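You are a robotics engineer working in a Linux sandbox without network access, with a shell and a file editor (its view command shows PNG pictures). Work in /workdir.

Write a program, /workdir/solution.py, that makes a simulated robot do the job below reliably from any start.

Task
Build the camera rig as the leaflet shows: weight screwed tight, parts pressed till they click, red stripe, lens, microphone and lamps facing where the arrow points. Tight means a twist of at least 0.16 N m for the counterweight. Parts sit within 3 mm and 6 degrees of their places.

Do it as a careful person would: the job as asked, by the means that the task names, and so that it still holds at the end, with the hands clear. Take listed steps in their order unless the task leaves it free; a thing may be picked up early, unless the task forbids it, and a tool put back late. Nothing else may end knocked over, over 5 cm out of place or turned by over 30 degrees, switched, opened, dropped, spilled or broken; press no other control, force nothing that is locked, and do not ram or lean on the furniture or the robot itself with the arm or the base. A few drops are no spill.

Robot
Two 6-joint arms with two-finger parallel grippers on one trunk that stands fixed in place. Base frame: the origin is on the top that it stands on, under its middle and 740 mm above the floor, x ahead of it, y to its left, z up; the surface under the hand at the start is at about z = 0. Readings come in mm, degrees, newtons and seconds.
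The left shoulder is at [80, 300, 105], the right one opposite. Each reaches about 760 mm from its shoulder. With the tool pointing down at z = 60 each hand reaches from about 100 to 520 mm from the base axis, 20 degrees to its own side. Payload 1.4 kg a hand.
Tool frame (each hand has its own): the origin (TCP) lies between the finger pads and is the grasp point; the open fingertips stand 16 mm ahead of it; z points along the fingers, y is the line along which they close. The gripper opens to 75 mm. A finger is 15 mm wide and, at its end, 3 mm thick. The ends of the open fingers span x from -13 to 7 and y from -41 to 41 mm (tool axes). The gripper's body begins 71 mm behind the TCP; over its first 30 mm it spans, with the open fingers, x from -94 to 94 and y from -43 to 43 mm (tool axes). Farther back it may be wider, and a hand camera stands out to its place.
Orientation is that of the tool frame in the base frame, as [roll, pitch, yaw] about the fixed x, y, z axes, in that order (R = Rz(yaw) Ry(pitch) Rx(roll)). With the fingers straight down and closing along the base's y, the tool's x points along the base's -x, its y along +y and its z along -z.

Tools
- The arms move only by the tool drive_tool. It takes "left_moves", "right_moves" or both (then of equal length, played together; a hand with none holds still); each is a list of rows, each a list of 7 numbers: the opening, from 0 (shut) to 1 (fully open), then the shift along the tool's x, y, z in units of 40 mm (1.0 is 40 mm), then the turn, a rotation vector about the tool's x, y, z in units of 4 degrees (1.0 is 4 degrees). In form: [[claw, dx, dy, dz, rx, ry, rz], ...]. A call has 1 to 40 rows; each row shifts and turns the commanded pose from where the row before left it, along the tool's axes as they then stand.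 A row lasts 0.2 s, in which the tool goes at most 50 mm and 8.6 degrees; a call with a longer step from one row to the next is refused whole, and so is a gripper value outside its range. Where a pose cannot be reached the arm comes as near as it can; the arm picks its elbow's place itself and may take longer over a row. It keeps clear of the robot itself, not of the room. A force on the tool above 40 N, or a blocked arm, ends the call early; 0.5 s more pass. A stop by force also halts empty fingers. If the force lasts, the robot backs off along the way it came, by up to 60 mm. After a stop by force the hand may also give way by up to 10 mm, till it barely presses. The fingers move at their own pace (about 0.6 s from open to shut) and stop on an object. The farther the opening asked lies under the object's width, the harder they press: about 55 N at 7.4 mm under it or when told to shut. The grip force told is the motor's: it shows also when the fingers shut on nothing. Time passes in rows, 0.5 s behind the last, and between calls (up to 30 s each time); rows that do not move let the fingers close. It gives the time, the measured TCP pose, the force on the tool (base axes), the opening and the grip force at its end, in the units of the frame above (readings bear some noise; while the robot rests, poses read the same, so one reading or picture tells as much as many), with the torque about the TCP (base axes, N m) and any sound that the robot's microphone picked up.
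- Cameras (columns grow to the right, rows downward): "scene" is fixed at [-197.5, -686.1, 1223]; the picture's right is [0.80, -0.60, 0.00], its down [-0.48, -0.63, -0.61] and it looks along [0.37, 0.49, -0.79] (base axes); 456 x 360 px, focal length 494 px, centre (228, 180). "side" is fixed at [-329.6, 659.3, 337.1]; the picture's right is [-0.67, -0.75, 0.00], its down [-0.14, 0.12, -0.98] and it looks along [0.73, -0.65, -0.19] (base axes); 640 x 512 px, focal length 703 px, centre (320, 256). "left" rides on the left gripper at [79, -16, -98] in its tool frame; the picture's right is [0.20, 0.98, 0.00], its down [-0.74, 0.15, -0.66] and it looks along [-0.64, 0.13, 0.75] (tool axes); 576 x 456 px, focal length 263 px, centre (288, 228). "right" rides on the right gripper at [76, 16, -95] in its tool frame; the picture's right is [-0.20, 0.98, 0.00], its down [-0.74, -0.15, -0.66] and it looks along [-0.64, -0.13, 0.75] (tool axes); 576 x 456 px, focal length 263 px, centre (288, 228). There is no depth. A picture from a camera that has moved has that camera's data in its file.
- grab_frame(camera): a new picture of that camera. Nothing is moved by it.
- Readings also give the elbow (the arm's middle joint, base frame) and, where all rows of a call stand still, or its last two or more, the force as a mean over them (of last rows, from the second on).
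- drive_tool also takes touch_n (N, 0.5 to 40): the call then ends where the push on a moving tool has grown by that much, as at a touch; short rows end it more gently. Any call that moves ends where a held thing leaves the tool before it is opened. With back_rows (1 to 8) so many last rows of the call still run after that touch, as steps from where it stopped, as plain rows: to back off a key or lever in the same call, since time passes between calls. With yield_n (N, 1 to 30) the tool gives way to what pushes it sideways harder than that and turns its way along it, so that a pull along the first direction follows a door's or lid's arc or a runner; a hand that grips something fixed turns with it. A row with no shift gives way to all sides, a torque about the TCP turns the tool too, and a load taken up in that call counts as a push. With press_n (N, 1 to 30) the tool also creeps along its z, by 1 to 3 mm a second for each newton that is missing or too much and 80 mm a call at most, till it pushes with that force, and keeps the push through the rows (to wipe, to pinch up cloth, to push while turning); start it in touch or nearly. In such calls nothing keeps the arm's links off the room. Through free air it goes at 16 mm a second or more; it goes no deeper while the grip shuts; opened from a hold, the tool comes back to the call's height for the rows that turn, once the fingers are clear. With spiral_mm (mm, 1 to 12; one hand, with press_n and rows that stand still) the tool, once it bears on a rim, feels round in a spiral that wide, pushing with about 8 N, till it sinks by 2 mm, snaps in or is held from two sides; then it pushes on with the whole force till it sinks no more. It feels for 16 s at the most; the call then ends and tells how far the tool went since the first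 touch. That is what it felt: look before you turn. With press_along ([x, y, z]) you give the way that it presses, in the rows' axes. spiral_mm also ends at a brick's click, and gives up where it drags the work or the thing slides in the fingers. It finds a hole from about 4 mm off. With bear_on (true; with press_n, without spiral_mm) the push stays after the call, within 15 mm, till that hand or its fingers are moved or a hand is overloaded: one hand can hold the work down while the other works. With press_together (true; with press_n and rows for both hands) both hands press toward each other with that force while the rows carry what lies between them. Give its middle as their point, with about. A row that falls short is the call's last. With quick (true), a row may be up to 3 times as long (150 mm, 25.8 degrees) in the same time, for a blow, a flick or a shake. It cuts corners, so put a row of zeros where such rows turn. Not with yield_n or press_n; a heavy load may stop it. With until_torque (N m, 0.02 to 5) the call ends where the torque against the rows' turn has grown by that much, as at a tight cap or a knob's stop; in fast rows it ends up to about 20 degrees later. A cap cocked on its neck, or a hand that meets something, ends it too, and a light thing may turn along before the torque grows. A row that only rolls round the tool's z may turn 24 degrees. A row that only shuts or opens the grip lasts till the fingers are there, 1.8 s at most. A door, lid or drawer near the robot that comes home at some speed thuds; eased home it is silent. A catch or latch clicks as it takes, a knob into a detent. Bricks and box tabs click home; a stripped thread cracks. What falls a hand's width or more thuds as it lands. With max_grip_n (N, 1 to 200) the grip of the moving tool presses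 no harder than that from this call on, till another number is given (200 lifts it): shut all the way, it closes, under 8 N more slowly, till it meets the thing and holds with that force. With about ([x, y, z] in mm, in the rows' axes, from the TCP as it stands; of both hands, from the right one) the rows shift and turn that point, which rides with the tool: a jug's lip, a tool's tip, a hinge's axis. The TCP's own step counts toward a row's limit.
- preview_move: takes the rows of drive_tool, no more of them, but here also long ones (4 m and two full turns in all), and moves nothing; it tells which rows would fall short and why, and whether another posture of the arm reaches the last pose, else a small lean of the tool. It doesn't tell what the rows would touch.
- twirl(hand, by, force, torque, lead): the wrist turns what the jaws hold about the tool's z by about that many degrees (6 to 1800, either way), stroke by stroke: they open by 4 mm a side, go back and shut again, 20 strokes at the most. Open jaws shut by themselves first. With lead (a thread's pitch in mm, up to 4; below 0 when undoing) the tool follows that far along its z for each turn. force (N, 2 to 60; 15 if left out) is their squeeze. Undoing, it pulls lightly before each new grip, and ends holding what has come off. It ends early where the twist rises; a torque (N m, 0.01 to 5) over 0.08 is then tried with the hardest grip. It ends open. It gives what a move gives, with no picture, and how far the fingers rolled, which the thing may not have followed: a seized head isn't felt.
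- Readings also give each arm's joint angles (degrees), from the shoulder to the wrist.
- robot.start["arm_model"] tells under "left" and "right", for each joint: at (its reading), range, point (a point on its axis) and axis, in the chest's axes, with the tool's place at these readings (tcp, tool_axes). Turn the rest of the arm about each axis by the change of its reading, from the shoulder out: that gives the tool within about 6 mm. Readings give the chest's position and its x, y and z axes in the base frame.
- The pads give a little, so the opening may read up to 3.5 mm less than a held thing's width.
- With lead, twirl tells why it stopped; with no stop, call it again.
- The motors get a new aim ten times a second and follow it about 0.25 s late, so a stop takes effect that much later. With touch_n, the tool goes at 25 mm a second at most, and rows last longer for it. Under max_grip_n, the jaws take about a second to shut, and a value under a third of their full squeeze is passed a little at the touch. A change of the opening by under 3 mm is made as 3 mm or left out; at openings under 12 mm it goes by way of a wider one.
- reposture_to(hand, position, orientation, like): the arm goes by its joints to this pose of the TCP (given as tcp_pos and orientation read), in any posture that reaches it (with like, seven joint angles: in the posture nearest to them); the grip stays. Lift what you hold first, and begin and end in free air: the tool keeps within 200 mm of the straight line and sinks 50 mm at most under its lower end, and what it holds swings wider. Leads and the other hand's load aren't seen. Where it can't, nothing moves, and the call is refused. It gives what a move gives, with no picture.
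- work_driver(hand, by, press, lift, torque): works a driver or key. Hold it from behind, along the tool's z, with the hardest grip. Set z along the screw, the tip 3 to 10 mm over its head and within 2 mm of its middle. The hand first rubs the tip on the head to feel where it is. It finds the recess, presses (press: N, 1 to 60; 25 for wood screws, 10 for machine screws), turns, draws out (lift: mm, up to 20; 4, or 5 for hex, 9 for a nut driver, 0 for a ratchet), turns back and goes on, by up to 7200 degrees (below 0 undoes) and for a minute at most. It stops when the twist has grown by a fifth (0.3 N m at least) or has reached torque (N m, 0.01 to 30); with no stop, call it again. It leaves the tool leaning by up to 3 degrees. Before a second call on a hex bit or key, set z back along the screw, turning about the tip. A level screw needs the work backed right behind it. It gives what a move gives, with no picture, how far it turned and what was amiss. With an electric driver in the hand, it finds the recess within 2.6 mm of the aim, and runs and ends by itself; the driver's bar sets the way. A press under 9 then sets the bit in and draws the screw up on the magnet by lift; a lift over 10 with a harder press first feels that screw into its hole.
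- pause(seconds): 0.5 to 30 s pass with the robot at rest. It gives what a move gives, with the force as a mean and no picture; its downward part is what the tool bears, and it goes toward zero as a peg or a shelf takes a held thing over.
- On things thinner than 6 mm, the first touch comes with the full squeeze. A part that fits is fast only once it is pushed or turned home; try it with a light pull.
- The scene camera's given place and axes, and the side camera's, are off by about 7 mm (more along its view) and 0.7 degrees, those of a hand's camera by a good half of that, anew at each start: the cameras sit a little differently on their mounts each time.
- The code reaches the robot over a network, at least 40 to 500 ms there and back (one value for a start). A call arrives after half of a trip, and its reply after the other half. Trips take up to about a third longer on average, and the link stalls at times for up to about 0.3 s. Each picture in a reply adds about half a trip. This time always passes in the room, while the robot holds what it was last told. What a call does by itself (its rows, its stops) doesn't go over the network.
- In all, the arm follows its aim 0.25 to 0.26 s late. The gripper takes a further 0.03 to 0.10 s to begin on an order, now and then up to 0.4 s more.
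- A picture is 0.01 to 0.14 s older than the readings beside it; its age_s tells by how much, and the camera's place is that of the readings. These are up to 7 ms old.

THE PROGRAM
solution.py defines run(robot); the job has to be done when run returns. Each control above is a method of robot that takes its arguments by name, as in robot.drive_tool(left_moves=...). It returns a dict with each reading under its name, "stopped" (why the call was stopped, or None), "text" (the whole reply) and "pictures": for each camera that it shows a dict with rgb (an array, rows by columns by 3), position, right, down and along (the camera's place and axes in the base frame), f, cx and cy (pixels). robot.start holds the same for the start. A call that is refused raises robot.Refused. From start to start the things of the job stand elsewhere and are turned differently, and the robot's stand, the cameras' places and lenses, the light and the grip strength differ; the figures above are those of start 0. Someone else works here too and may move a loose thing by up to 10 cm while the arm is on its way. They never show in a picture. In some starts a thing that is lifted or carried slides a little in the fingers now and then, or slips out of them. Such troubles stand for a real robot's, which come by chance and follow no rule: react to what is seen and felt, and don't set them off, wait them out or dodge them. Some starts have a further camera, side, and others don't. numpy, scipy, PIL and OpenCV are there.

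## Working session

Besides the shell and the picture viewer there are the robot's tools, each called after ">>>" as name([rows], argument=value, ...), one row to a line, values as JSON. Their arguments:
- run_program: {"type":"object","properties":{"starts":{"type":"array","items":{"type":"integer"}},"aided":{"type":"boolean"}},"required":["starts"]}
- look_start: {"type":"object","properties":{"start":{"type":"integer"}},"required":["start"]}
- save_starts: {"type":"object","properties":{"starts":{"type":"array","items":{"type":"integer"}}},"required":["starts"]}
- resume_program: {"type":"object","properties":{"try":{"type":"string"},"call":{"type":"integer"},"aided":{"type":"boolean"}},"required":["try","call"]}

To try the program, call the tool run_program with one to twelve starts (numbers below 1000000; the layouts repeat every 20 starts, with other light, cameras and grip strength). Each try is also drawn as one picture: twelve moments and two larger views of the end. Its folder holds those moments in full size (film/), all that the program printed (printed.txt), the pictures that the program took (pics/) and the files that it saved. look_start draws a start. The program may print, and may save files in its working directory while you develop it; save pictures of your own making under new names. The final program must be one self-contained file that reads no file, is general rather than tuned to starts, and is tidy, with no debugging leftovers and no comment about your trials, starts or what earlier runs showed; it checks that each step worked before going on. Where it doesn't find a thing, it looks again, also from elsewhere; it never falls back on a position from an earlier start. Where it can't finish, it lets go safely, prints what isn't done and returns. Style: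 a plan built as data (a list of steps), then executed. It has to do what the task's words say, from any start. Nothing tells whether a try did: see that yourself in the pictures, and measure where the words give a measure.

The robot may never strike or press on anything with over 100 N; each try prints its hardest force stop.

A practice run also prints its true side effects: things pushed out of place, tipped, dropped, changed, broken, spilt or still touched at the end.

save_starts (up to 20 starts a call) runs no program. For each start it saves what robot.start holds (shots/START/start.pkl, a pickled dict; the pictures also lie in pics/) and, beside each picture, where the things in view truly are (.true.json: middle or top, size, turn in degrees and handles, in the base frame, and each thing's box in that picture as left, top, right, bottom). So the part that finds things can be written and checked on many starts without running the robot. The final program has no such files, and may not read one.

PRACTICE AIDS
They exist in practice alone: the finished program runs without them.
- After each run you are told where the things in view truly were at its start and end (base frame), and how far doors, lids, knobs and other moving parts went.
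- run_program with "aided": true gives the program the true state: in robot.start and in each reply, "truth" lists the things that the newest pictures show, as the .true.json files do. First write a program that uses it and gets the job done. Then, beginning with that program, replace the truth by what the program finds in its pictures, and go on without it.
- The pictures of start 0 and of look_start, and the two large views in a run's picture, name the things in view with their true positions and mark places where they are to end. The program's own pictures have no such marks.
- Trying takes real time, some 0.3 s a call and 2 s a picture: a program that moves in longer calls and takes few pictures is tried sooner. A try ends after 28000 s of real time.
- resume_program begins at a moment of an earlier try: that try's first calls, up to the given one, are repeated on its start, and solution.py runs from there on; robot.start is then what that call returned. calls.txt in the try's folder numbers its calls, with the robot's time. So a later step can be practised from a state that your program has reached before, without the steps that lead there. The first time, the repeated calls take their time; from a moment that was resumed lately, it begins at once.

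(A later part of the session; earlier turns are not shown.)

```bash
cd /workdir; cat src/c_parts.py src/f_world.py
```

```text
# ---------------------------------------------------------------- the things on the table

BOARD_TOP = 10.0
SLOTS = ((0, -25, 4), (0, 25, 4))


class Grip:
    """A way to pinch a part: the pads' middle, the axis they close along and the width there.

    shallow lists how far the pads may stay back. step is the angle between the tilts that are tried.
    dip is for a part that lies flat: how far the fingertips go on down, to rest on the table beside it."""

    def __init__(self, point, axis, width, cost=0.0, shallow=(0, 4, 8), step=15, dip=0):
        self.point, self.axis, self.width = np.array(point, float), axis, width
        self.cost, self.shallow, self.step, self.dip = cost, shallow, step, dip

    def opening(self, room):
        """How far to open the fingers, given the room that the narrowest opening would leave outside them."""
        return min(self.width + np.clip(room + 4, 8, 24), FULL_OPENING)

    def poses(self):
        """Tool poses in the part's frame, all round the closing axis, each with its cost."""
        for tilt, flip, back in itertools.product(np.arange(-180, 180, self.step), (1, -1), self.shallow):
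            z, y = rot(self.axis, tilt) @ -EZ, flip * self.axis
            yield (pose(self.point - back * z, np.c_[cross(y, z), y, z]),
                   self.cost + 0.08 * back + 0.5 * (min(abs(tilt), 90) / 60) ** 2)


class Part:
    """A kind of thing, in its own frame: x is its width, -y its front, z = 0 its underside."""

    def __init__(self, solids, grips=(), turns=1, crown=None, guards=None):
        """turns is its symmetry about z, and crown the place on its top where it may be pressed.

        guards stand for a roughly known thing when keeping clear of it."""
        self.shape, self.crown = Shape(solids), crown
        self.symmetries = np.array([pose(R=rot(EZ, 360 * k / turns)) for k in range(turns)])
        self.exact = guards is None
        self.boxes = guards or [(pose(), s.corners.min(0), s.corners.max(0), s.rounding) for s in solids]
        self.skin = Skin(self.shape)
        points = np.r_[self.skin.points, self.shape.rims[::8], self.shape.corners[::1 + len(self.shape.corners) // 60]]
        self.balls = np.pad(np.maximum(points, (-np.inf, -np.inf, 0)), ((0, 0), (0, 1)))
        grasps = [(grip, T, cost) for grip in grips for T, cost in grip.poses() if self.admits(grip, T, -T[:3, 2])]
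        self.rises = np.array([self.admits(grip, T, EZ) for grip, T, _ in grasps])
        self.grips = [grip for grip, _, _ in grasps]
        self.grasps = np.array([T for _, T, _ in grasps])
        self.costs = np.array([cost for _, _, cost in grasps])

    def admits(self, grip, T, way):
        """Whether the hand can come to this grasp from a direction and shut without meeting the part elsewhere."""
        for opening, back in ((grip.width + 5, 0), *((grip.opening(room), back) for room in (0, 20) for back in (15, 35))):
            balls = carried(shifted(T, back * way), hand_balls(opening))
            if (self.shape.clearance(balls[:, :3]) - balls[:, 3]).min() < 1.5:
                return False
        return True

    def stray(self, A, B):
        """How far any point of the part lies apart at two poses, leaving its symmetry aside."""
        points = carried(B @ self.symmetries, self.balls)[..., :3]
        return np.linalg.norm(points - apply(A, self.balls[:, :3]), axis=2).max(1).min()

    def settled(self, T):
        """The pose in which the part comes to rest when it is let go at T, a little askew."""
        points, up = apply(T, self.balls[:, :3]), max(np.r_[T[:3, :3].T, -T[:3, :3].T], key=lambda axis: axis[2])
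        return turned(T, turn_between(up, EZ), points[points[:, 2].argmin()])

    def with_grasp(self, hold, grip):
        """This part with one more grasp, listed last."""
        part = copy.copy(self)
        part.grips, part.grasps = self.grips + [grip], np.r_[self.grasps, [hold]]
        part.rises, part.costs = np.r_[self.rises, self.admits(grip, hold, EZ)], np.r_[self.costs, 0]
        return part

    def room_beside(self, hold, grip):
        """For each grasp, the gap between that hand and another one that has the part at a pose."""
        other, room = carried(hold, hand_balls(grip.opening(6))), np.full(len(self.grasps), -1.0)
        for own in dict.fromkeys(self.grips):
            index = np.flatnonzero([own is each for each in self.grips] & (self.grasps[:, :3, 2] @ hold[:3, 2] < 0.3))
            room[index] = apart(carried(self.grasps[index], hand_balls(own.opening(6))), other)
        return np.minimum(room, 15)


def tub(length, height, cloth):
    """A tub with a heap of cloth in it, which has a colour but no edges to go by."""
    bends = [(np.sign(np.cos(t)), np.sign(np.sin(t)), t) for t in np.radians(np.arange(12) * 30 + 15)]
    rings = [[(sx * (length / 2 - 20) + r * np.cos(t), sy * 63 + r * np.sin(t), z) for sx, sy, t in bends]
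             for r, z in ((16, 0), (20.7, height))]
    heap = box(120, 100, (height - 2, height + 1), cloth)
    heap.edges = heap.edges[:0]
    guards = [(pose(), (-x, -y, 0), (x, y, z), 4) for x, y, z in
              ((length / 2 - 1, 70, height), (length / 2 - 13, 82, height), (length / 2 - 45, 60, 2 * height - 22))]
    return Part([Solid(rings, 'plastic'), heap], turns=2, guards=guards)


def leaflet():
    face = Solid([[(x, 0, 0), (x, 150, 265), (x, 153, 263), (x, 4, 0)] for x in (-210, 210)], 'print')
    return Part([face], guards=[(pose(R=rot(EX, -29.5)), (-210, 0, 0), (210, 60, 305), 8)])


def make_parts():
    arrow = [[(0, -76.6, z), (16.3, -55.5, z), (-16.3, -55.5, z)] for z in (16.8, 17.2)]
    channels = [box(sorted((side * x0, side * x1)), (-12.3, y), (40.3, 87.8), 'black')
                for side in (-1, 1) for x0, x1, y in ((31.8, 35, -3.8), (27, 31.8, -9.5))]
    stand = [box(80, 84, (0, 4), 'brown'), box(80, (-42, -27.3), (4, 16), 'brown'),
             box(80, (27.3, 42), (4, 16), 'brown'), box(80, 45.4, (4, 16), 'brown')]
    return {
        'board': Part([box(799, 299, (0, BOARD_TOP), 'white', 2)], turns=2),
        'foot': Part([box(149.6, 179.6, (-1, 17), 'black', 3.6), *peg(0, -15, (17, 35.3), 14, 14),
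                      lathe([(17, 4.3), (30, 4.3), (31, 3.3)], 'steel', (0, 62), sides=12), Solid(arrow, 'red')]),
        'weight': Part([lathe([(0, 23), (1, 24), (8.2, 24)], 'chrome'), lathe([(8.2, 24.1), (24, 24.1)], 'black'),
                        lathe([(24, 24), (30, 24), (32, 22)], 'steel')],
                       [Grip((0, 0, 20), EY, 48, shallow=(0, 6))], turns=24),
        'column': Part([box(25.3, 25.3, (0, 99.4), 'blue', 1), *peg(0, 0, (99.4, 109.7), 16, 16)],
                       [Grip((0, 0, 78), EY, 26, shallow=(0, 7))], turns=4, crown=(0, 0, 109.7)),
        'rail': Part([box(280, 30, (-0.3, 16.1), 'black', 2.4), *peg(0, 0, (16.1, 24.5), 21.5, 15.8),
                      *peg(115, 0, (16.1, 27.8), 12, 12), *peg(-115, 0, (16.1, 27.8), 12, 12),
                      box(278.6, (-15.2, -14.8), (5.8, 10.2), 'red')],
                     [Grip((0, 0, 17), EY, 30, shallow=(1.5, 4, 7))], crown=(0, 0, 24.5)),
        'camera': Part([box(100, (-20.3, 19.5), (0, 65.4), 'black', 4.5), *peg(0, -0.4, (65.4, 73.5), 12, 12),
                        lathe([(65.4, 7.8), (70.2, 7.8)], 'mirror', (35.4, 1.6), sides=16),
                        lathe([(70.2, 7.8), (71.2, 6.8)], 'steel', (35.4, 1.6), sides=16),
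                        lathe([(65.4, 3.9), (68.4, 3.9)], 'red', (-36, -4.5), sides=12),
                        lathe([(-20.3, 24.7), (-58, 24.7)], 'black', (8.2, 34.4), 'y'),
                        lathe([(-54, 25), (-51.4, 25)], 'red', (8.2, 34.4), 'y')],
                       [Grip((-33, 0, 50), EY, 40, shallow=(0, 8)), Grip((8.2, -38, 38), EX, 50, 0.5, shallow=(0,))],
                       crown=(0, -0.4, 73.5)),
        'microphone': Part([box(21.4, 29, (0, 19), 'red', 1),
                            lathe([(-44.3, 10.7), (-37.4, 14.8), (-3.3, 14.8)], 'foam', (0, 29.8), 'y', 16),
                            lathe([(-3.3, 10.4), (31.4, 10.4)], 'black', (0, 29.8), 'y', 16)],
                           [Grip((0, -12, 30), EX, 30, shallow=(0, 6)), Grip((0, 10, 26), EX, 21, shallow=(0, 6))],
                           crown=(0, 6, 40.2)),
        'lamp': Part([box(27.5, 27.5, (0, 40.3), 'black', 1.5), box(69.8, (-3.8, 11.9), (40.3, 96), 'black', 1.8),
                      box(58.6, (-4.2, -3.8), (44.3, 91.8), 'panel'), *channels,
                      box(70, (-12.3, -3.8), (40.3, 43.8), 'black')],
                     [Grip((0, 4, 84), EY, 16, shallow=(0, 6)), Grip((0, 0, 20), EX, 27.5, 0.3, shallow=(0, 6)),
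                      Grip((0, 0, 20), EY, 27.5, 0.3, shallow=(0, 6)), Grip((0, 2, 72), EX, 70, 1.5, shallow=(0, 8))],
                     crown=(0, 4, 96)),
        'filter': Part([box(62, 4, (0, 54.4), 'orange'), box(23.4, 4, (54.4, 69.8), 'orange')],
                       [Grip((0, 0, 67), EY, 4, shallow=(0, 4), step=7.5), Grip((0, 0, 68), EX, 23.4, shallow=(4, 8), step=7.5),
                        Grip((24, 0, 40), EY, 4, shallow=(0,), step=7.5), Grip((0, 0, 6), EY, 4, shallow=(0,)),
                        Grip((0, 0, 42), EX, 62, 0.5, shallow=(4,), step=7.5),
                        Grip((0, 0, 30), EX, 62, 8, shallow=(15.5, 16.5), dip=4),
                        Grip((0, 0, 63), EX, 23.4, 9, shallow=(15.5, 16.5), dip=4)], turns=2),
        'stand': Part(stand, turns=2),
        'leaflet': leaflet(),
        'laundry tub': tub(280, 70, 'orange'), 'towel tub': tub(220, 60, 'blue'), 'napkin tub': tub(280, 60, 'cloth'),
    }


# ---------------------------------------------------------------- where everything is


class Body:
    """One thing. Its pose T is given in its parent's frame: the base, a hand or another body."""

    def __init__(self, name, part):
        self.name, self.part = name, part
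        self.T = self.parent = self.slots = None
        self.tight = False

    @property
    def shape(self):
        return self.part.shape

    @property
    def found(self):
        return self.T is not None and (self.parent.found if isinstance(self.parent, Body) else True)

    @property
    def held(self):
        return isinstance(self.parent, Arm)

    def correct(self, step):
        if self.T is not None:
            self.T = nudged(self.T, step)

    def place(self):
        return self.T if self.parent is None else self.parent.place() @ self.T

    def middle(self):
        return apply(self.place(), self.shape.middle)

    def jacobian(self, size):
        J = np.zeros((6, size)) if self.parent is None else adjoint(inv(self.T)) @ self.parent.jacobian(size)
        J[:, self.slots] += np.eye(6)
        return J


class World:
    """A joint estimate (a Kalman filter) of the arms' errors and the bodies' poses."""

    def __init__(self, robot):
        self.robot, self.heard, self.setbacks = robot, '', []
        # Extra room (mm) round things that are only roughly known; each arm's latest goal; (arm, goal) at setbacks.
        self.caution, self.goals, self.mishaps = 0, {}, []
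        self.members, self.bodies, self.doubted, self.cov = [], [], {}, np.zeros((0, 0))
        self.arms = [self.add(Arm(name, robot.start), Arm.SPREAD) for name in ('left', 'right')]
        for arm in self.arms:
            J = arm.jacobian(len(self.cov))[:3]
            self.cov = self.posterior(J.T @ J / 3.0 ** 2)

    def add(self, member, deviations):
        size = len(self.cov)
        member.slots = np.arange(size, size + len(deviations))
        self.cov = np.pad(self.cov, (0, len(deviations)))
        self.cov[member.slots, member.slots] = np.square(deviations)
        self.members.append(member)
        return member

    def new_body(self, name, part):
        self.bodies.append(self.add(Body(name, part), np.zeros(6)))
        return self.bodies[-1]

    def chance(self):
        """Random numbers that are the same each time, so that plans hold, until a setback calls for other ones."""
        return np.random.default_rng(len(self.setbacks))

    def known(self):
        return [body for body in self.bodies if body.found]

    def doubt(self, body):
        """Marks a body as one to be searched for, with where it was last thought to be."""
        self.doubted[body] = body.place() if body.found else None

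    def clicked(self):
        return 'snap' in self.heard or 'click' in self.heard

    def other(self, arm):
        return self.arms[1 - self.arms.index(arm)]

    def held_by(self, arm):
        return next((body for body in self.known() if body.parent is arm), None)

    def solids(self, body):
        """The solids of a body and of all that is on it, in its frame."""
        riders = [other for other in self.bodies if other.parent is body]
        return body.shape.solids + [solid.moved(rider.T) for rider in riders for solid in self.solids(rider)]

    def put(self, body, T, deviations, parent=None):
        """Sets a body's pose afresh; the deviations are along and about its parent's axes."""
        body.T, body.parent = T, parent
        self.cov[body.slots], self.cov[:, body.slots] = 0, 0
        self.loosen(body, deviations)

    def rename(self, body, like):
        """Describes a symmetric body by a like pose."""
        A = adjoint(inv(like))
        body.T = body.T @ like
        self.cov[body.slots] = A @ self.cov[body.slots]
        self.cov[:, body.slots] = self.cov[:, body.slots] @ A.T

    def loosen(self, body, deviations):
        """Allows for a body having moved; in a hand it turns about the pads."""
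        frame = pose() if body.held else pose(body.T[:3, 3])
        self.cov[np.ix_(body.slots, body.slots)] += freedom(body.T, frame, deviations)

    def unsettle(self, arm, deviations):
        """Allows for an arm being bent by more than the model tells."""
        rest = arm.slots[Arm.REST]
        self.cov[rest, rest] += np.square(deviations)

    def posterior(self, information):
        cov = np.linalg.solve(np.eye(len(self.cov)) + self.cov @ information, self.cov)
        return (cov + cov.T) / 2

    def read(self, reply):
        self.heard += str(reply.get('heard', ''))
        for arm in self.arms:
            self.stand(arm, tool_reading(reply, arm.name))
            arm.opening, arm.bearing = reply[f'{arm.name}_opening'], reply[f'{arm.name}_contact_force'][2]

    def stand(self, arm, reading):
        """Takes the arm to stand at this reading. Its leftover error fades as it moves."""
        distance, angle = gap(arm.reading, reading)
        keep, rest = np.exp(-distance / 250 - angle / 40 - 0.003), arm.slots[Arm.REST]
        arm.reading = reading
        arm.errors[Arm.REST] *= keep
        self.cov[rest] *= keep
        self.cov[:, rest] *= keep
        self.cov[rest, rest] += (1 - keep ** 2) * Arm.REST_SPREAD ** 2

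    def snap(self, arm):
        """A new view from a hand's camera."""
        reply = self.robot.grab_frame(camera=arm.name)
        self.heard += str(reply.get('heard', ''))
        view = View(reply['pictures'][arm.name])
        view.arm, view.reading, view.opening = arm, arm.reading, arm.opening
        view.robot = np.concatenate([arm.link_balls(arm.joints())[:-3]] + [a.balls() for a in self.arms if a is not arm])
        self.mount_camera(view)
        return view

    def mount_camera(self, view):
        """Places a view's camera as now estimated, and blinds it where the robot shows."""
        arm = view.arm
        view.T = arm.place(view.reading) @ arm.mount
        doubt = np.sqrt(self.cov.diagonal()[arm.slots[Arm.MOUNT]][:3].max())
        view.hide([apply(inv(arm.mount), piece) for piece in finger_outlines(view.opening)],
                  carried(inv(view.T), view.robot), int(3 + 3 * doubt))

    def links(self, arm, bodies):
        """Each body's pose in the arm's camera, and its step for a step of each unknown."""
        size, back = len(self.cov), inv(arm.place() @ arm.mount)
        camera = adjoint(inv(arm.mount)) @ arm.jacobian(size)
        camera[:, arm.slots[Arm.MOUNT]] += np.eye(6)
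        seen = [back @ body.place() for body in bodies]
        return seen, [body.jacobian(size) - adjoint(inv(T)) @ camera for body, T in zip(bodies, seen)]

    def shift(self, step):
        for member in self.members:
            member.correct(step[member.slots])

    def hints(self, view, bodies):
        """Searches by colour for bodies whose outline is too uncertain to be matched at once.

        Returns a step of the unknowns that fits what it found, and the information to start from."""
        size, known = len(self.cov), self.known()
        information, pull = np.zeros((size, size)), np.zeros(size)
        seen, links = self.links(view.arm, known)
        scene = [(body.shape, T) for body, T in zip(known, seen)]
        for body in bodies:
            k, cov = known.index(body), self.posterior(information)
            outline, doubt = Outline(view, scene, k), links[k] @ cov @ links[k].T
            if outline.weight.sum() > 10 and outline.doubt(view, seen[k], doubt) > 3:
                others = [(b.part, T) for b, T in zip(known, seen) if b is not body and b.name != 'board']
                expected = nudged(seen[k], links[k] @ cov @ pull)
                found = Silhouettes([view], [np.eye(4)], others).around(body.part, expected, doubt)
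                weight = np.diag(spread(2.5, np.degrees(2.5 / body.shape.radius)) ** -2)
                information += links[k].T @ weight @ links[k]
                pull += links[k].T @ weight @ difference(seen[k], found)
        return self.posterior(information) @ pull, information

    def fit(self, view, doubtful=(), ignored=()):
        """Updates the estimate by the edges in a view, unless they disagree with it.

        Returns for each body how much of its outline should show, and what share of that does."""
        arm, bodies, size = view.arm, self.known(), len(self.cov)
        self.stand(arm, view.reading)
        moved, information = self.hints(view, doubtful)
        self.shift(moved)
        shown, fitting = {}, {body: body not in ignored for body in bodies}
        for stage, least_blur in enumerate((1.6, 1.2, 0.9, 0.7, 0.7)):
            seen, links = self.links(arm, bodies)
            scene = [(body.shape, T) for body, T in zip(bodies, seen)]
            cov, outlines, blurs = self.posterior(information), {}, {}
            for k, body in enumerate(bodies):
                outline = Outline(view, scene, k) if body.part.exact and body not in ignored else None
                if outline and outline.weight.sum() > 2:
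                    doubt = outline.doubt(view, seen[k], links[k] @ cov @ links[k].T)
                    blurs[k] = np.clip(1.5 * doubt, least_blur, 6 / (1 + stage))
                    outline.match(view, int(1.5 + 2.6 * blurs[k]))
                    outlines[k] = outline
            for _ in range(3):
                information, pull = np.zeros((size, size)), np.zeros(size)
                for k, outline in outlines.items():
                    if fitting[bodies[k]]:
                        H, g = outline.evidence(view, seen[k], blurs[k], bodies[k].shape.radius)
                        information += links[k].T @ H @ links[k]
                        pull += links[k].T @ g
                step = self.posterior(information) @ (pull + information @ moved) - moved
                self.shift(step)
                moved += step
                seen = [nudged(T, link @ step) for T, link in zip(seen, links)]
            shown = {bodies[k]: outline.support(view, seen[k]) for k, outline in outlines.items()}
            if stage >= 2:
                fitting.update({body: share > 0.5 for body, (_, share) in shown.items()})
            if stage >= 3 and max(blurs.values(), default=0) < 0.8:
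                break
        if sum(length * (share - 0.6) for length, share in shown.values()) > 0:
            self.cov = self.posterior(information)
        else:
            self.shift(-moved)
        view.T = arm.place() @ arm.mount
        return shown
```

```bash
cd /workdir; cat src/k_legs.py src/j_eyes.py
```

```text
# ---------------------------------------------------------------- choosing grasps

REGRASP_COST = 5.0
SKEWS = (0, 9, -9)


class Target:
    """Poses that a body may be put at, how deep it goes in there, with which grasps, and what it costs to go on."""

    def __init__(self, places, depth=0.0, wanted=True, onward=0.0):
        self.places, self.depth, self.wanted = np.array(places), depth, wanted
        self.onward = np.broadcast_to(onward, len(self.places))


class Leg:
    """One hand's share in moving a body: to a place, or into the other hand.

    The body is first renamed to its like pose. In that frame the tool takes it at 'take' and has it at 'hold'."""

    def __init__(self, cost=np.inf, arm=None, part=None, grasp=None, like=None, hold=None, skew=0, place=None):
        self.cost, self.arm, self.like, self.hold, self.place = cost, arm, like, hold, place
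        self.depth, self.last, self.next = 0.0, False, None
        if part:
            self.grip, self.rises, self.take = part.grips[grasp], part.rises[grasp], hold @ pose(R=rot(EX, skew))

    def suits(self, body):
        """Whether the body lies in the leg's hand as planned."""
        return body.parent is self.arm and max(gap(inv(body.T), self.hold)) < 5


def cheapest(*legs):
    return min(legs, key=lambda leg: leg.cost)


class Mover:
    """Plans how a body gets to its seat, if need be by way of other places or of the other hand."""

    def __init__(self, world, body, depth=0.0):
        """depth is how deep the body now sits in something."""
        self.world, self.body, self.part = world, body, body.part
        self.rooms = [Room(world, arm, [body], alone=True) for arm in world.arms]
        if body.held:
            self.part = self.part.with_grasp(inv(body.T), body.parent.grip)
            self.takes = np.full((2, 1, len(self.part.grasps)), np.inf)
            self.likes, self.skews = np.zeros((2,) + self.takes.shape, int)
            self.takes[world.arms.index(body.parent), 0, -1] = 0
        else:
            options = [self.costs(Target([body.place()], depth), skew) for skew in SKEWS[:1 if depth else None]]
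            costs, likes = np.swapaxes(options, 0, 1)
            self.skews, self.takes = costs.argmin(0), costs.min(0) + self.part.costs
            self.likes = np.take_along_axis(likes, self.skews[None], 0)[0].astype(int)

    def costs(self, target, skew=0, wanted=(True, True)):
        """Costs and like poses, each by arm, place and grasp."""
        found = [room.grasp_costs(self.part, target.places, target.depth, want & target.wanted, skew)
                 for room, want in zip(self.rooms, wanted)]
        return np.array([costs for costs, _ in found]), np.array([likes for _, likes in found])

    def ends(self, target):
        """What it costs to get to the target with each arm and grasp."""
        return (self.costs(target)[0] + target.onward[:, None]).min(1, keepdims=True) + self.part.costs

    def taking(self, cost, a, g, like=0, place=None):
        first, second = self.part.symmetries[[self.likes[a, 0, g], like]]
        return Leg(cost, self.world.arms[a], self.part, g, first @ inv(second), second @ self.part.grasps[g],
                   SKEWS[self.skews[a, 0, g]], place)

    def leg(self, target):
        """The best leg to one of the target's places."""
        if not len(target.places):
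            return Leg()
        puts, likes = self.costs(target, wanted=np.isfinite(self.takes[:, 0]))
        way = np.linalg.norm(target.places[:, :3, 3] - self.body.place()[:3, 3], axis=1)
        total = self.takes + puts + (target.onward + way / 400)[:, None]
        a, p, g = np.unravel_index(total.argmin(), total.shape)
        leg = self.taking(total[a, p, g], a, g, likes[a, p, g], target.places[p])
        leg.depth = target.depth
        return leg

    def by_way_of(self, stops, target):
        """The best leg to one of the stops, from which a second one gets to the target."""
        ends, best = self.ends(target), Leg()
        for batch in np.array_split(stops.places, 1 + len(stops.places) // 200):
            onward = (self.costs(Target(batch, stops.depth), wanted=np.isfinite(ends[:, 0]))[0] + ends).min((0, 2))
            onward += np.linalg.norm(batch[:, :3, 3] - target.places[0, :3, 3], axis=1) / 400 + 1
            good = np.isfinite(onward)
            best = cheapest(best, self.leg(Target(batch[good], stops.depth, onward=onward[good])))
            if best.cost < 1.5 * REGRASP_COST:
                break
        return best

    def hand_to_hand(self, target):
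        """The best leg into the other hand, from which the body gets to the target with at most one more handover."""
        part, ends = self.part, self.ends(target)[:, 0]
        for _ in range(2):
            further, options = np.full(ends.shape, np.inf), []
            for a in (0, 1):
                for g in np.argsort(ends[1 - a])[:min(30, np.isfinite(ends[1 - a]).sum())]:
                    for hold in part.symmetries @ part.grasps[g]:
                        room = part.room_beside(hold, part.grips[g])
                        costs = np.where(room > 2, ends[1 - a, g] + 3 + 12 / np.abs(room), np.inf)
                        further[a] = np.minimum(further[a], costs + part.costs)
                        costs += self.takes[a, 0]
                        options += [(costs[h], a, h, g, hold) for h in np.flatnonzero(np.isfinite(costs))]
            for cost, a, h, g, hold in sorted(options, key=lambda option: option[0])[:25]:
                leg = self.taking(cost, a, h)
                leg.next = Leg(0, self.world.arms[1 - a], part, g, np.eye(4), hold)
                leg.place = self.meeting(leg)
                if leg.place is not None:
                    return leg
            ends = further
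        return Leg()

    def meeting(self, leg):
        """A pose of the body in the air at which it can pass from the leg's hand to the next; or None."""
        chance, count = self.world.chance(), 30000
        places = np.tile(np.eye(4), (count, 1, 1))
        places[:, :3, :3] = Rotation.from_quat(chance.normal(size=(count, 4))).as_matrix()
        places[:, :3, 3] = chance.uniform((130, -150, 100), (450, 150, 420), (count, 3))
        costs, balls = places[:, 2, 3] / 300, []
        for side in (leg, leg.next):
            for back in (0, BACK_OFF):
                margin = side.arm.margin(side.arm.solve(places @ side.hold @ pose(-back * EZ)))
                places, costs = places[margin > 5], (costs + 5 / np.maximum(margin, 5))[margin > 5]
        if not len(places):
            return None
        for side in (leg, leg.next):
            room, arm = self.rooms[self.world.arms.index(side.arm)], side.arm
            q = arm.solve(np.array([places @ side.hold @ pose(-back * EZ) for back in (0, BACK_OFF)]))
            costs += np.abs(q[0] - HOME)[:, 1:4].sum(1) / 300
            for stage in q:
                clear = room.arm_clearance(stage, np.r_[arm.hand_balls(40), carried(inv(side.hold), self.part.balls)])
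                costs += np.where(clear > 8, 20 / np.abs(clear), np.inf)
            balls.append(np.concatenate([arm.link_balls(q[0]), carried(arm.tool_at(q[0]), WRIST_BALLS)], 1))
        costs[apart(*balls) < 20] = np.inf
        return places[costs.argmin()] if np.isfinite(costs).any() else None

    def free_places(self, R, site):
        """Poses in random order at which the body, turned by R, lies flat and clear of the rest and of the site."""
        board = next(body for body in self.world.bodies if body.name == 'board')
        chance, count = self.world.chance(), 3000
        places = stepped(np.c_[chance.uniform((140, -480), (520, 480), (count, 2)), np.zeros((count, 3)),
                               chance.uniform(-np.pi, np.pi, count)])
        lying = pose(R=R)
        lying[2, 3] = -apply(lying, self.part.balls[:, :3])[:, 2].min()
        places = places @ lying
        points = apply(inv(board.place()), carried(places, self.part.balls)[..., :3])
        beyond = (np.abs(points[..., :2]) - board.shape.high[:2]).max(2)
        on_board = beyond.max(1) < -6
        places[on_board, 2, 3] += BOARD_TOP
        places = places[on_board | (beyond.min(1) > 8)]
        room = Room(self.world, self.world.arms[0], [self.body, board], alone=True)
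        room.add(*site, 15)
        return places[room.gaps(carried(places, self.part.balls))[:, 1:].min(1) > 15][:1000]

    def towards(self, seat, site, slots=None):
        """The next leg towards a seat. A body that only stands in slots may also pass from hand to hand."""
        best = self.leg(seat)
        best.last = True
        if best.cost < REGRASP_COST + 1:
            return best
        stops = slots or Target(self.free_places(np.eye(3), site))
        best = cheapest(best, self.by_way_of(stops, seat))
        if slots and best.cost > 2 * REGRASP_COST:
            best = cheapest(best, self.hand_to_hand(seat))
        elif np.isinf(best.cost) and angle_between(self.body.place()[:3, 2], EZ) > 5:
            nearness = np.linalg.norm(stops.places[:, :3, 3] - seat.places[0, :3, 3], axis=1) / 100
            near = np.argsort(nearness)[:300]
            upright = Target(stops.places[near], onward=nearness[near])
            best = cheapest(self.leg(upright), self.by_way_of(self.aside(site), upright))
        return self.away(site, slots) if np.isinf(best.cost) and self.body.held else best

    def away(self, site, slots=None):
        """A leg that gets the held body out of the hand: in its stablest way if it can, if need be a little askew."""
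        axis = self.part.grasps[-1][:3, 1]
        turns = [side @ rot(axis, sign * lean) for sides in (SIDES_DOWN[1:3] if slots else SIDES_DOWN[:1], SIDES_DOWN)
                 for lean in range(0, 48, 8) for side in sides for sign in (1, -1)[:1 + bool(lean)]]
        targets = itertools.chain([slots] if slots else [], (Target(self.free_places(R, site)) for R in turns))
        return next((leg for leg in map(self.leg, targets) if np.isfinite(leg.cost)), Leg())

    def aside(self, site):
        """Free places for the body, on the side that is now lowest."""
        return Target(self.free_places(max(SIDES_DOWN, key=lambda R: R[2] @ self.body.place()[2, :3]), site))


def fingertip_pose(world, body):
    """The arm and the pose of its shut hand that best bear on a body's crown, and the point on the tool that does."""
    turns = np.array([rot(EZ, heading) @ rot(EY, 180 - lean) @ rot(EZ, roll) for lean in range(5, 55, 5)
                      for heading in range(0, 360, 15) for roll in range(0, 360, 90)])
    corners = np.array([(x, y, FINGER[0, 0]) for x in FINGER[0, 1:3] for y in (-FINGER[0, 3], FINGER[0, 3])])
    weights = np.exp(-turns[:, 2] @ corners.T)
    tips = weights @ corners / weights.sum(1, keepdims=True)
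    tools = np.tile(np.eye(4), (len(turns), 1, 1))
    tools[:, :3, :3], tools[:, :3, 3] = turns, apply(body.place(), body.part.crown) - (turns @ tips[..., None])[..., 0]
    options = []
    for arm in world.arms:
        low, near, high = q = arm.solve(np.array([pose(z * EZ) @ tools for z in (-12, 15, LIFT)]))
        margin, balls = arm.margin(q).min(0), arm.hand_balls(0)
        index = np.flatnonzero(margin > 3)
        if len(index):
            room = np.minimum(Room(world, arm, alone=True).arm_clearance(near[index], balls) - 6,
                              Room(world, arm, [body], alone=True).arm_clearance(low[index], balls))
            way = np.linalg.norm(tools[index, :3, 3] - arm.place()[:3, 3], axis=1)
            costs = 4 * turns[index, 2, 2] + 6 / margin[index] + 6 / np.maximum(room, 0.1) + way / 600
            options += [(cost, arm, k) for cost, k, clear in zip(costs, index, room) if clear > 2]
    if not options:
        raise Setback(f'there is no room to press on the {body.name}')
    _, arm, k = min(options, key=lambda option: option[0])
    return arm, tools[k], tips[k]


# ---------------------------------------------------------------- looking

# Joint angles of the left arm, high above the table, from which its camera sees all of its half.
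SURVEY = ((0, -10, 80, 90, 0, 0), (-45, 5, 70, 70, 40, -45), (-50, 5, 65, 60, 5, 105), (-60, -15, 80, 90, -15, 105),
          (-65, -15, 95, 80, -35, 105), (5, -10, 75, 90, 25, 95), (30, -30, 95, 80, 15, 70),
          (40, -15, 85, 90, 0, 85), (15, 0, 70, 88, 0, -60))
FLAT = spread((2, 2, 0.15), (0.08, 0.08, 1.5))
LEANING = spread(2.5, 3)
IN_HAND = spread((1.5, 0.6, 1.5), (1, 2, 1))
SLID = spread((10, 0.5, 14), (0.7, 12, 0.7))
SEATED = spread(0.3, (0.25, 0.25, 1.5))
SHIFTED = spread((10, 10, 0.5), (0.5, 0.5, 10))
# A line of sight, in a hand camera's frame, that is clear of the fingers.
SIGHT = unit((0, -0.42, 1))


def play(body):
    """How far a part may be off its seat: the tall ones can lean. The column is too slim to show its heading."""
    return {'lamp': spread(0.4, 1.5), 'filter': spread(0.4, 1.5), 'column': spread(0.3, 0.25)}.get(body.name, SEATED)


class Eyes:
    """Finds the bodies with the hands' cameras and keeps the world's estimate up to date."""

    def __init__(self, world, hands, parts):
        self.world, self.hands, self.parts, self.rounds = world, hands, parts, 0

    def view(self, arm, ignored=()):
        """A new view, with its camera placed by all that it shows but the ignored bodies."""
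        world = self.world
        view = world.snap(arm)
        for _ in range(2 if world.known() else 0):
            feet = [body for body in world.known() if body.name == 'foot' and body not in ignored]
            shown = world.fit(view, feet, ignored)
            if sum(length * (share - 0.7) for length, share in shown.values()) >= 0:
                break
            world.unsettle(arm, spread(3, 1.2))
        return view

    def follow(self, body, views, deviations):
        """Brings a body's pose up to date, in case it has slid in the fingers or been shifted. False if it is gone."""
        T, finder = body.place(), Finder(self.world, views, body)
        found, length, share = finder.near(T, freedom(T, body.parent.place() if body.held else pose(body.middle()), deviations))
        stray = body.part.stray(T, found)
        if (length < 25 or share < (0.8 if stray > 8 else 0.5)) and finder.denies(found):
            return False
        if stray > 2.5:
            self.world.put(body, body.T @ inv(T) @ found, IN_HAND if body.held else np.minimum(deviations, LEANING), body.parent)
        return True

    def sits(self, body, views):
        """False if the views show that a body is gone from its place on another, or stands proud of it."""
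        T, finder = body.place(), Finder(self.world, views, body)
        found, length, share = finder.near(T, freedom(T, pose(body.middle()), spread(4, 3)))
        if length > 40 and share > 0.8:
            return found[2, 3] < T[2, 3] + 4
        return (length > 40 and share > 0.45) or not finder.denies(T)

    def check(self, arms, bodies):
        """Looks with these arms at bodies that may have moved, and raises a setback if any loose body is gone."""
        world = self.world
        views = [self.view(arm, [body for body in bodies if body.held]) for arm in arms]
        gone = [body for body in bodies if not body.held and not self.follow(body, views, SHIFTED)]
        for body in (body for body in bodies if body.held):
            self.follow(body, views, SLID if body.parent in arms else 2 * IN_HAND)
        for view in views:
            gone += [body for body, (length, share) in world.fit(view).items()
                     if length > 25 and share < 0.35 and body.parent is None and body.name != 'board'
                     and body not in bodies and not self.follow(body, views, SHIFTED)]
        for body in gone:
            world.doubt(body)
        if gone:
            raise Setback(f'the {gone[0].name} is not where it was')
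        return views

    def viewpoints(self, arm, points, line, room):
        """Joint angles, the best first, from which a camera sees the points, about along a line."""
        world, chance, count = self.world, self.world.chance(), 20000
        cameras = np.tile(np.eye(4), (count, 1, 1))
        cameras[:, :3, :3] = Rotation.from_quat(chance.normal(size=(count, 4))).as_matrix()
        ways, distances = cameras[:, :3, :3] @ SIGHT, chance.uniform(150, 330, count)
        cameras[:, :3, 3] = points.mean(0) - distances[:, None] * ways
        q = arm.solve(cameras @ inv(arm.mount))
        costs = distances / 150 - ways[:, 2] + 2 * np.linalg.norm(cross(ways, line), axis=1)
        index = np.flatnonzero((arm.margin(q) > 5) & (ways[:, 2] < -0.1) & (ways[:, 2] > -0.85))
        if len(index):
            index = index[room.arm_clearance(q[index], self.hands.burden(arm, 30)) > 20]
        index = index[np.argsort(costs[index])[:120]]
        balls, scene = world.other(arm).balls(), [(body.shape, body.place()) for body in world.known()]
        for k in index:
            eye = cameras[k, :3, 3]
            along = unit(points - eye) @ (balls[:, :3] - eye).T
            hidden = (((balls[:, :3] - eye) ** 2).sum(1) - along ** 2 < (balls[:, 3] + 8) ** 2).any(1)
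            depth = cast(points - eye, [(shape, shifted(T, -eye)) for shape, T in scene])[0]
            own = np.r_[arm.link_balls(q[k]), carried(arm.tool_at(q[k]), WRIST_BALLS)]
            costs[k] += 6 * (hidden | (depth < 0.85)).mean() + max(80 - apart(own, balls), 0) / 30
        return q[index[np.argsort(costs[index])]]

    def go_to(self, arm, stations):
        """Takes the arm to the first of these joint angles that there is a clear way to. False if there is none."""
        for q in stations:
            try:
                corners = Room(self.world, arm).route(q, self.hands.burden(arm, 30), [(120, 0)])
            except Setback:
                continue
            self.hands.follow(arm, corners)
            return True
        return False

    def join(self, worker, points, tools):
        """Brings the other arm's camera to watch points, clear of the worker's coming poses. Returns who sees them."""
        helper = self.world.other(worker)
        helper.claw, room = 0, Room(self.world, helper)
        for q in worker.solve(np.array(tools)):
            room.add_arm(worker, q)
        stations = self.viewpoints(helper, points, worker.place()[:3, 1], room)
        return [worker, helper] if self.go_to(helper, stations[:9:3]) else [worker]

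    def look_round(self, places=()):
        """Views of the whole table, each time from a little elsewhere, and more of these places on it."""
        world, hands, views, chance = self.world, self.hands, [], np.random.default_rng(self.rounds)
        ring = np.array([rot(EZ, yaw) @ (70, 0, 25) for yaw in range(0, 360, 30)])
        for arm in world.arms:
            hands.make_way(arm)
            arm.claw, room, held = 0, Room(world, arm), world.held_by(arm)
            if held:
                self.follow(held, [self.view(arm, [held])], SLID)
            room.add(pose(), (-900, -900, 0), (900, 900, 100), 0)
            stations = mirrored(arm, SURVEY)
            if self.rounds:
                stations += chance.normal(0, (6, 2, 2, 2, 6, 8), stations.shape)
                stations = stations[(arm.margin(stations) > 0) & (room.arm_clearance(stations, hands.burden(arm, 30)) > 15)]
            extra = [self.viewpoints(arm, ring + place * (1, 1, 0), line, room)[:2] for place in places for line in (EX, EY) if not held]
            for options in [*stations[:, None], *extra]:
                if self.go_to(arm, options):
                    views.append(self.view(arm, world.doubted))
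            hands.park(arm)
        self.rounds += 1
        self.place_cameras(views)
        return views

    def place_cameras(self, views):
        for view in views:
            self.world.mount_camera(view)

    def calibrate(self, views, foot, board):
        """Learns the arms' errors from views of the foot, and then of the board too."""
        world, standing = self.world, [arm.reading for arm in self.world.arms]
        prior = world.cov.copy()

        def in_view(view):
            return view.sees(view.project(apply(inv(view.T) @ foot.T, foot.shape.points))).mean()

        finder = Finder(world, views, foot)
        guesses = (finder.upright(site, 1)[0] for _, site in itertools.islice(finder.sites(), 3))
        for guess in (T @ pose(R=rot(EZ, yaw)) for T in guesses for yaw in (0, 90, 180, 270, 30, 60, 120, 150)):
            world.put(foot, guess, spread((15, 15, 0.1), (0.05, 0.05, 4)))
            clear = sorted((view for view in views if in_view(view) > 0.35), key=in_view, reverse=True)
            shares = [world.fit(view, [foot]).get(foot, (0, 0))[1] for view in clear]
            if shares and np.median(shares) > 0.8:
                self.place_cameras(views)
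                self.find(foot, views)
                if self.find(board, views):
                    break
            world.cov, foot.T = prior.copy(), None
            for arm in world.arms:
                arm.errors[:] = 0
        for view in sorted(views, key=in_view, reverse=True) if foot.found else ():
            world.fit(view, [foot])
        for arm, reading in zip(world.arms, standing):
            world.stand(arm, reading)
        self.place_cameras(views)

    def find(self, body, views, guesses=()):
        """Searches the views for a body, with all that is on it, and tries the guesses too. True if it is there."""
        part, solids = body.part, self.world.solids(body)
        if len(solids) > len(part.shape.solids):
            body.part = Part(solids)
        found = Finder(self.world, views, body).search(guesses)
        body.part = part
        if found:
            self.world.put(body, found[0], FLAT if found[1] else LEANING)
        return bool(found)

    def look_again(self, seat):
        """Checks each body in new views and searches for those in doubt, which may also have come to lie at a seat."""
        world = self.world
        views = self.look_round([T[:3, 3] for T in world.doubted.values() if T is not None])
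        for body in [body for body in world.bodies if body.part.exact and body.name != 'board']:
            if body.parent is None:
                if not body.found or body in world.doubted or not self.follow(body, views, SHIFTED):
                    guesses, body.T = [T for T in (body.T, seat(body)) if T is not None], None
                    self.find(body, views, guesses)
            elif body.found and not body.held and not body.tight:
                self.review(body, views)
        world.doubted.clear()

    def review(self, body, views):
        """Takes a body that is on another to be loose, if it is found askew there, or gone from there and elsewhere."""
        T, parent, place, sits = body.T, body.parent, body.place(), self.sits(body, views)
        if body in self.world.doubted or not sits:
            body.T = None
            stray = body.part.stray(place, body.T) if self.find(body, views, [place]) else np.inf
            if np.isinf(stray) or (sits and stray > 40) or (stray < 12 and abs((body.T - place)[2, 3]) < 3.5):
                self.world.put(body, T, play(body), parent)
```

```bash
cd /workdir; cat ed.py; cat sets.sh; cat both.sh; cat build.sh; cat t52.py; cat t23.py; cat x6.py; cat tr.sh
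```

```text
def sub(path, a, b, new):
    s=open(path).read(); i=s.index(a); j=s.index(b,i) if b else len(s)
    open(path,'w').write(s[:i]+new+s[j:])
def rep(path, old, new):
    s=open(path).read(); assert old in s,(path,old); open(path,'w').write(s.replace(old,new))
ALL="016_start100 016_start101 016_start102 016_start103 016_start104 017_start105 016_start106 017_start107 016_start108 016_start109 017_start110 017_start111 017_start112 017_start113 017_start114 017_start115 017_start116 017_start117 017_start118 017_start119 007_start0 007_start3 008_start1 015_start1 015_start2"
export OMP_NUM_THREADS=1 OPENBLAS_NUM_THREADS=1
ALL="$ALL $(for k in 0 1 2 3 4 5 6 7 8 9; do echo -n "018_start12$k "; done)"
# both.sh script out args...  (two processes)
s=$1; o=$2; shift 2; a=(); b=(); i=0; for x in "$@"; do if (( i++ % 2 )); then b+=($x); else a+=($x); fi; done
python $s "${a[@]}" > $o.a 2>&1 & python $s "${b[@]}" > $o.b 2>&1; wait; cat $o.a $o.b | sort -t_ -k2 > $o; rm $o.a $o.b
cat src/*.py devlib.py rec.py $@ > solution.py
# planning-only runs from found worlds; SW=probability of a swing in the fingers
import cal, os, warnings; warnings.simplefilter("ignore")
from fake import *
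cv2.setNumThreads(1)
SW=float(os.environ.get('SW',0)); SEED=int(os.environ.get('SEED',0))
def blind_job(run):
    d=pickle.load(open(f'v/found_{run}.pkl','rb')); f=FakeRobot(d['start']); job=Job(Recorder(f)); f.job=job; restore(job,d); w=job.world; job.done=PLAN[:1]
    for a in w.arms: f.T[a.name]=a.reading; a.claw=0; f.o[a.name]=0.
    rng=np.random.default_rng(SEED); E=job.eyes
    def check(arms,bodies,*a):
        for b in bodies:
            if b.held and rng.random()<SW:
                b.T=shifted(turned(b.T,rot(EY,rng.normal(0,16)),np.zeros(3)),rng.normal(0,3,3)*(1,0,1)); note('   SWING',b.name)
        return []
    E.check=check; E.follow=lambda *a:True; E.view=lambda *a:None; E.look_again=lambda *a:w.doubted.clear(); job.inspect=lambda s:None
    instrument(job,False); return job,f
if __name__=='__main__':
  for run in sys.argv[1:]:
    LINES.clear(); job,f=blind_job(run); t=time.time()
    try: job.work()
    except Exception:
        import traceback; print(traceback.format_exc()[-600:])
    open(f'v/plan_{run}.txt','w').write('\n'.join(LINES))
    legs=''.join({'take':'t','put_down':'p','hand_over':'H','press_on_top':'P','put_away':'A'}.get(l.split()[1],'') if l.startswith(' LEG') else ' ' if l.startswith('STEP') else '~' if 'SWING' in l else '' for l in LINES)
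    print(run,job.world.robot.count,'clock %.0f cpu %.0f'%(f.clock,time.time()-t),legs,flush=True)
from fake import *
for k in map(int,sys.argv[1:]):
    LINES.clear(); job,f=fake_job(k); t=time.time()
    try: job.work()
    finally: open('v/trace%d.txt'%k,'w').write('\n'.join(LINES))
    print(k,job.world.robot.count,round(f.clock),round(time.time()-t))
def run(robot): dev_run(robot)
# compact trace: tr.sh RUN FROM TO
awk -v a=$2 -v b=$3 '{ if (match($0,/#[0-9]+/)) n=substr($0,RSTART+1,RLENGTH-1)+0; if (n>=a && n<=b) print }' runs/$1/trace.txt | sed -e 's/ drive / /; s/{foot [^}]*}//; s/, /,/g; s/  */ /g; s/stops so far: [0-9]*,the hardest at [0-9]* N//; s/the [a-z]* tool went since the first touch/went/; s/ (left hand)//; s/ (right hand)//' | cut -c1-${4:-230}
```

```bash
cd /workdir; cat src/h_planning.py; ls runs | tail -20
```

```text
# ---------------------------------------------------------------- planning moves

HOME = np.array([0, -15, 81, 84, 0, 0], float)
PARKED = np.array([50, -15, 81, 84, 0, 0], float)
MIRROR = np.array([-1, 1, 1, 1, -1, -1])
BACK_OFF = 55.0
LIFT = 25.0
ENOUGH_ROOM = 25.0


def mirrored(arm, q):
    """Joint angles written for the left arm, for either arm."""
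    return np.array(q, float) * (1 if arm.side > 0 else MIRROR)


def parked(arm):
    return np.abs(arm.joints() - mirrored(arm, PARKED)).max() < 10


class Setback(Exception):
    """Something went otherwise than planned, and the step is to be taken up afresh."""


class Miss(Setback):
    """A setback that has left everything where it is known to be."""


class Room:
    """What one arm has to keep clear of, as rounded boxes, above the table."""

    def __init__(self, world, arm, without=(), alone=False):
        """alone is for plans that are carried out when the other arm is parked."""
        self.world, self.arm, self.boxes = world, arm, []
        for body in world.known():
            if body not in without and body.parent is not arm:
                place = body.place()
                for T, low, high, rounding in body.part.boxes:
                    self.add(place @ T, low, high, rounding + (0 if body.part.exact else world.caution))
        self.add(pose(), (-15, -15, 0), (15, 15, 85), 40)
        self.add(pose(100 * EZ, rot(EY, -22)), (-5, -5, 0), (5, 5, 700), 25)
        for other in world.arms:
            self.add(other.base, (-20, -25, -100), (30, 25, 0), 40)
            if other is not arm and alone:
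                for ball in other.link_balls(mirrored(other, PARKED))[1:5]:
                    self.add(pose(), ball[:3], ball[:3], ball[3] + 35)
            elif other is not arm:
                self.add_arm(other, other.joints())

    def add_arm(self, arm, q):
        self.add(arm.tool_at(q), (-80, -45, -190), (90, 45, 0), 25)
        for ball in arm.link_balls(q):
            self.add(pose(), ball[:3], ball[:3], ball[3] + 10)

    def add(self, T, low, high, rounding):
        middle, half = apply(T, np.add(low, high) / 2), np.subtract(high, low) / 2
        reach = np.abs(T[:3, :3]) @ half + rounding + ENOUGH_ROOM
        self.boxes.append([np.float32(v) for v in (middle, T[:3, :3], half, rounding, reach)])

    def gaps(self, balls):
        """The distance from each set of balls to the table and to each box, up to ENOUGH_ROOM."""
        low, high = (balls[..., :3] - balls[..., 3:]).min(1), (balls[..., :3] + balls[..., 3:]).max(1)
        gaps = np.full((1 + len(self.boxes), len(balls)), ENOUGH_ROOM, np.float32)
        gaps[0] = low[:, 2]
        for row, (middle, R, half, rounding, reach) in zip(gaps[1:], self.boxes):
            near = np.flatnonzero(((low < middle + reach) & (high > middle - reach)).all(1))
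            if len(near):
                out = np.abs((balls[near, :, :3] - middle).reshape(-1, 3) @ R) - half
                deepest = np.minimum(np.maximum(np.maximum(out[:, 0], out[:, 1]), out[:, 2]), 0)
                np.maximum(out, 0, out=out)
                distance = (np.sqrt(np.einsum('ij,ij->i', out, out)) + deepest).reshape(len(near), -1)
                row[near] = (distance - balls[near, :, 3]).min(1) - rounding
        return np.minimum(gaps.T, ENOUGH_ROOM)

    def arm_gaps(self, q, balls):
        """The same for the links and these balls on the tool, at each of the joint angles q."""
        return np.minimum(self.gaps(self.arm.link_balls(q)), self.gaps(carried(self.arm.tool_at(q), balls)))

    def arm_clearance(self, q, balls):
        return self.arm_gaps(q, balls).min(1)

    def route(self, goal, balls, searches=((300, 0), (500, 7))):
        """Joint angles to go through, so that the arm and the balls on its tool stay clear.

        If no plain way will do, each of the searches has so many tries and lets the arm come this much closer."""
        arm, start = self.arm, self.arm.joints()
        ends = self.arm_gaps(np.array([start, goal]), balls)
        ends = np.minimum(ends, np.maximum(ends.min(1, keepdims=True), 6))

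        def raised(q, share):
            return q + share * (HOME - q) * [0, 1, 1, 1, 1, 0]

        def above(q, height):
            higher = arm.solve(shifted(arm.tool_at(q), height * EZ))
            return higher if arm.margin(higher) > 2 else raised(q, height / 200)

        def exits(q):
            behind = arm.solve(arm.tool_at(q) @ np.array([pose(-mm * EZ) for mm in (30, 60, 100)]))
            return [above(q, 30), above(q, 80), *behind[arm.margin(behind) > 2]]

        def free(a, b, closer=0):
            q = joint_steps(arm, a, b, 14, 5)
            tips = arm.tool_at(np.r_[[start, goal], q])[:, :3, 3]
            away = np.linalg.norm(tips[2:, None] - tips[:2], axis=2, keepdims=True)
            needed = np.minimum((np.minimum(0.8 * ends, ends - 1) + 0.15 * away).min(1), ENOUGH_ROOM - 5)
            needed -= np.minimum(closer, np.abs(needed) / 2 + 1)
            return outreach(q).min() > 45 and (self.arm_gaps(q, balls) >= needed).all()

        options = [[]] + [[raised((start + goal) / 2, share)] for share in (0.3, 0.6)]
        options += [[above(start, height), above(goal, height)] for height in (50, 100)]
        options += [[raised(start, share), raised(goal, share)] for share in (0.3, 0.6, 1)]
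        options += [[above(start, 70), raised(start, share), raised(goal, share), above(goal, 70)] for share in (0.7, 1)]
        for vias in options:
            if all(arm.margin(q) > 0 for q in vias) and all(map(free, [start, *vias], [*vias, goal])):
                return [start, *vias, goal]
        for tries, closer in searches:
            trees = [[[q]] + [[q, out] for out in exits(q) if free(q, out, closer)] for q in (start, goal)]
            corners = explore(trees, lambda a, b: free(a, b, closer), tries, self.world.chance())
            if corners:
                return corners
        raise Miss(f'there is no clear way for the {arm.name} arm')

    def ways_out(self, tools, balls, rises):
        """How an open hand best leaves the tool poses: two poses on its way, and the least room along it.

        It backs off along its fingers or, where rises allows it, goes straight up."""
        arm, poses, rooms = self.arm, [], []
        for way, allowed in ((-tools[:, :3, 2], True), (np.broadcast_to(EZ, (len(tools), 3)), rises)):
            stages = np.array([tools, tools])
            stages[..., :3, 3] += np.array([20, BACK_OFF])[:, None, None] * way
            stages = arm.eased(stages)
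            q = arm.solve(stages)
            lean = np.degrees(np.arccos(np.minimum((stages[0, :, :3, 1] * tools[:, :3, 1]).sum(1), 1)))
            room = np.where((arm.margin(q).min(0) > 0) & (lean < 12) & allowed, ENOUGH_ROOM, -np.inf)
            if rooms:
                room[rooms[0] > 12] = -np.inf
            for stage, allowance in zip(q, (2, 6)):
                live = np.flatnonzero(room > 0)
                room[live] = np.minimum(room[live], self.arm_clearance(stage[live], balls) - allowance - lean[live] / 4)
            poses.append(stages)
            rooms.append(room)
        return np.where((rooms[0] >= rooms[1])[:, None, None], *poses), np.maximum(*rooms)

    def ill_luck(self, tools):
        """A cost for tool poses like those at which this arm has had a setback."""
        costs = np.zeros(len(tools))
        for T in (T for arm, T in self.world.mishaps if arm is self.arm):
            alike = (tools[:, :3, :3] * T[:3, :3]).sum((1, 2)) > 1 + 2 * np.cos(np.radians(29))
            costs += 2.5 * (alike & (np.linalg.norm(tools[:, :3, 3] - T[:3, 3], axis=1) < 100))
        return costs

    def grasp_costs(self, part, places, depth, wanted=True, skew=0):
        """For each place of a part and each grasp: the cost of taking it there, and in which of its like poses.

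        depth is how far it has to go straight up. skew is a turn of the tool that the part is left to follow."""
        arm = self.arm
        tools = places[:, None, None] @ part.symmetries[:, None] @ (part.grasps @ pose(R=rot(EX, skew)))
        costs = np.full(tools.shape[:3], np.inf)
        possible = np.broadcast_to(wanted, costs.shape) & (tools[..., 2, 2] < 0.3)
        for grip in dict.fromkeys(part.grips):
            index = np.nonzero(possible & [grip is other for other in part.grips])
            q = arm.solve(np.array([tools[index], pose((depth + 1) * EZ) @ tools[index]]))
            margin, balls = arm.margin(q).min(0), arm.hand_balls(grip.opening(0))
            room = np.where(margin > 0, ENOUGH_ROOM, 0)
            room[room > 1] = self.arm_clearance(q[0, room > 1], balls)
            if (room > 1).any():
                index, margin, q, room = tuple(i[room > 1] for i in index), margin[room > 1], q[0, room > 1], room[room > 1]
                rises = part.rises[index[2]] & (places[index[0], 2, 2] > 0.97)
                lifted = arm.solve(arm.eased(pose((depth + LIFT) * EZ) @ tools[index]))
                room = np.min([room, self.ways_out(tools[index], balls, rises)[1],
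                               np.where(arm.margin(lifted) > 0, self.arm_clearance(lifted, balls) - 2, 0)], 0)
                strain = 6 / (margin + 3) + 6 / (np.abs(room) + 2) + 8 / (q[:, 2] + 1) + abs(skew) / 6
                costs[index] = np.where(room > 1, strain + self.ill_luck(tools[index]), np.inf)
        return costs.min(1), costs.argmin(1)


def explore(trees, free, tries, chance):
    """Grows two trees of ways through joint angles, from a start and from a goal. Returns a way between them, or None."""
    ends = np.array([tree[0][0] for tree in trees])
    low = np.maximum(np.minimum(ends.min(0) - (25, 0, 0, 0, 20, 30), (90, -35, 45, 45, 0, 90)), JOINT_RANGES[:, 0] + 4)
    high = np.minimum(np.maximum(ends.max(0) + (25, 0, 0, 0, 20, 30), (-90, 5, 100, 95, 0, -90)), JOINT_RANGES[:, 1] - 4)

    def distance(a, b):
        return norm((a - b) * (1, 1, 1, 0.6, 0.5, 0.3))

    for k in range(tries):
        own, other, aim = trees[k % 2], trees[1 - k % 2], chance.uniform(low, high)
        way = min(own, key=lambda way: distance(way[-1], aim))
        q = way[-1] + (aim - way[-1]) * min(1, chance.uniform(5, 45) / distance(way[-1], aim))
        if free(way[-1], q):
            own.append(way + [q])
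            back = min(other, key=lambda way: distance(way[-1], q))
            if free(q, back[-1]):
                rest, corners = (own[-1] + back[::-1])[::-1 if k % 2 else 1], []
                while len(rest) > 1:
                    corners.append(rest[0])
                    rest = rest[next((j for j in range(len(rest) - 1, 1, -1) if free(rest[0], rest[j])), 1):]
                return corners + rest
    return None


def joint_steps(arm, start, goal, mm, degrees):
    """Joint angles from start (left out) to goal, in steps of the tool no longer than given."""
    shares = np.linspace(0, 1, 25)
    tools = arm.tool_at(start + shares[:, None] * (goal - start))
    steps = np.array([gap(a, b) for a, b in zip(tools, tools[1:])]) / (mm, degrees)
    effort = np.r_[0, np.cumsum(steps.max(1) + 1e-6)]
    marks = np.linspace(0, effort[-1], int(np.ceil(effort[-1])) + 1)[1:]
    return start + np.interp(marks, effort, shares)[:, None] * (goal - start)
020_start141
020_start142
020_start143
020_start144
020_start145
020_start146
020_start147
020_start148
020_start149
020_start150
020_start151
021_start152
021_start158
021_start162
021_start163
021_start165
021_start166
021_start168
021_start169
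021_start171
```

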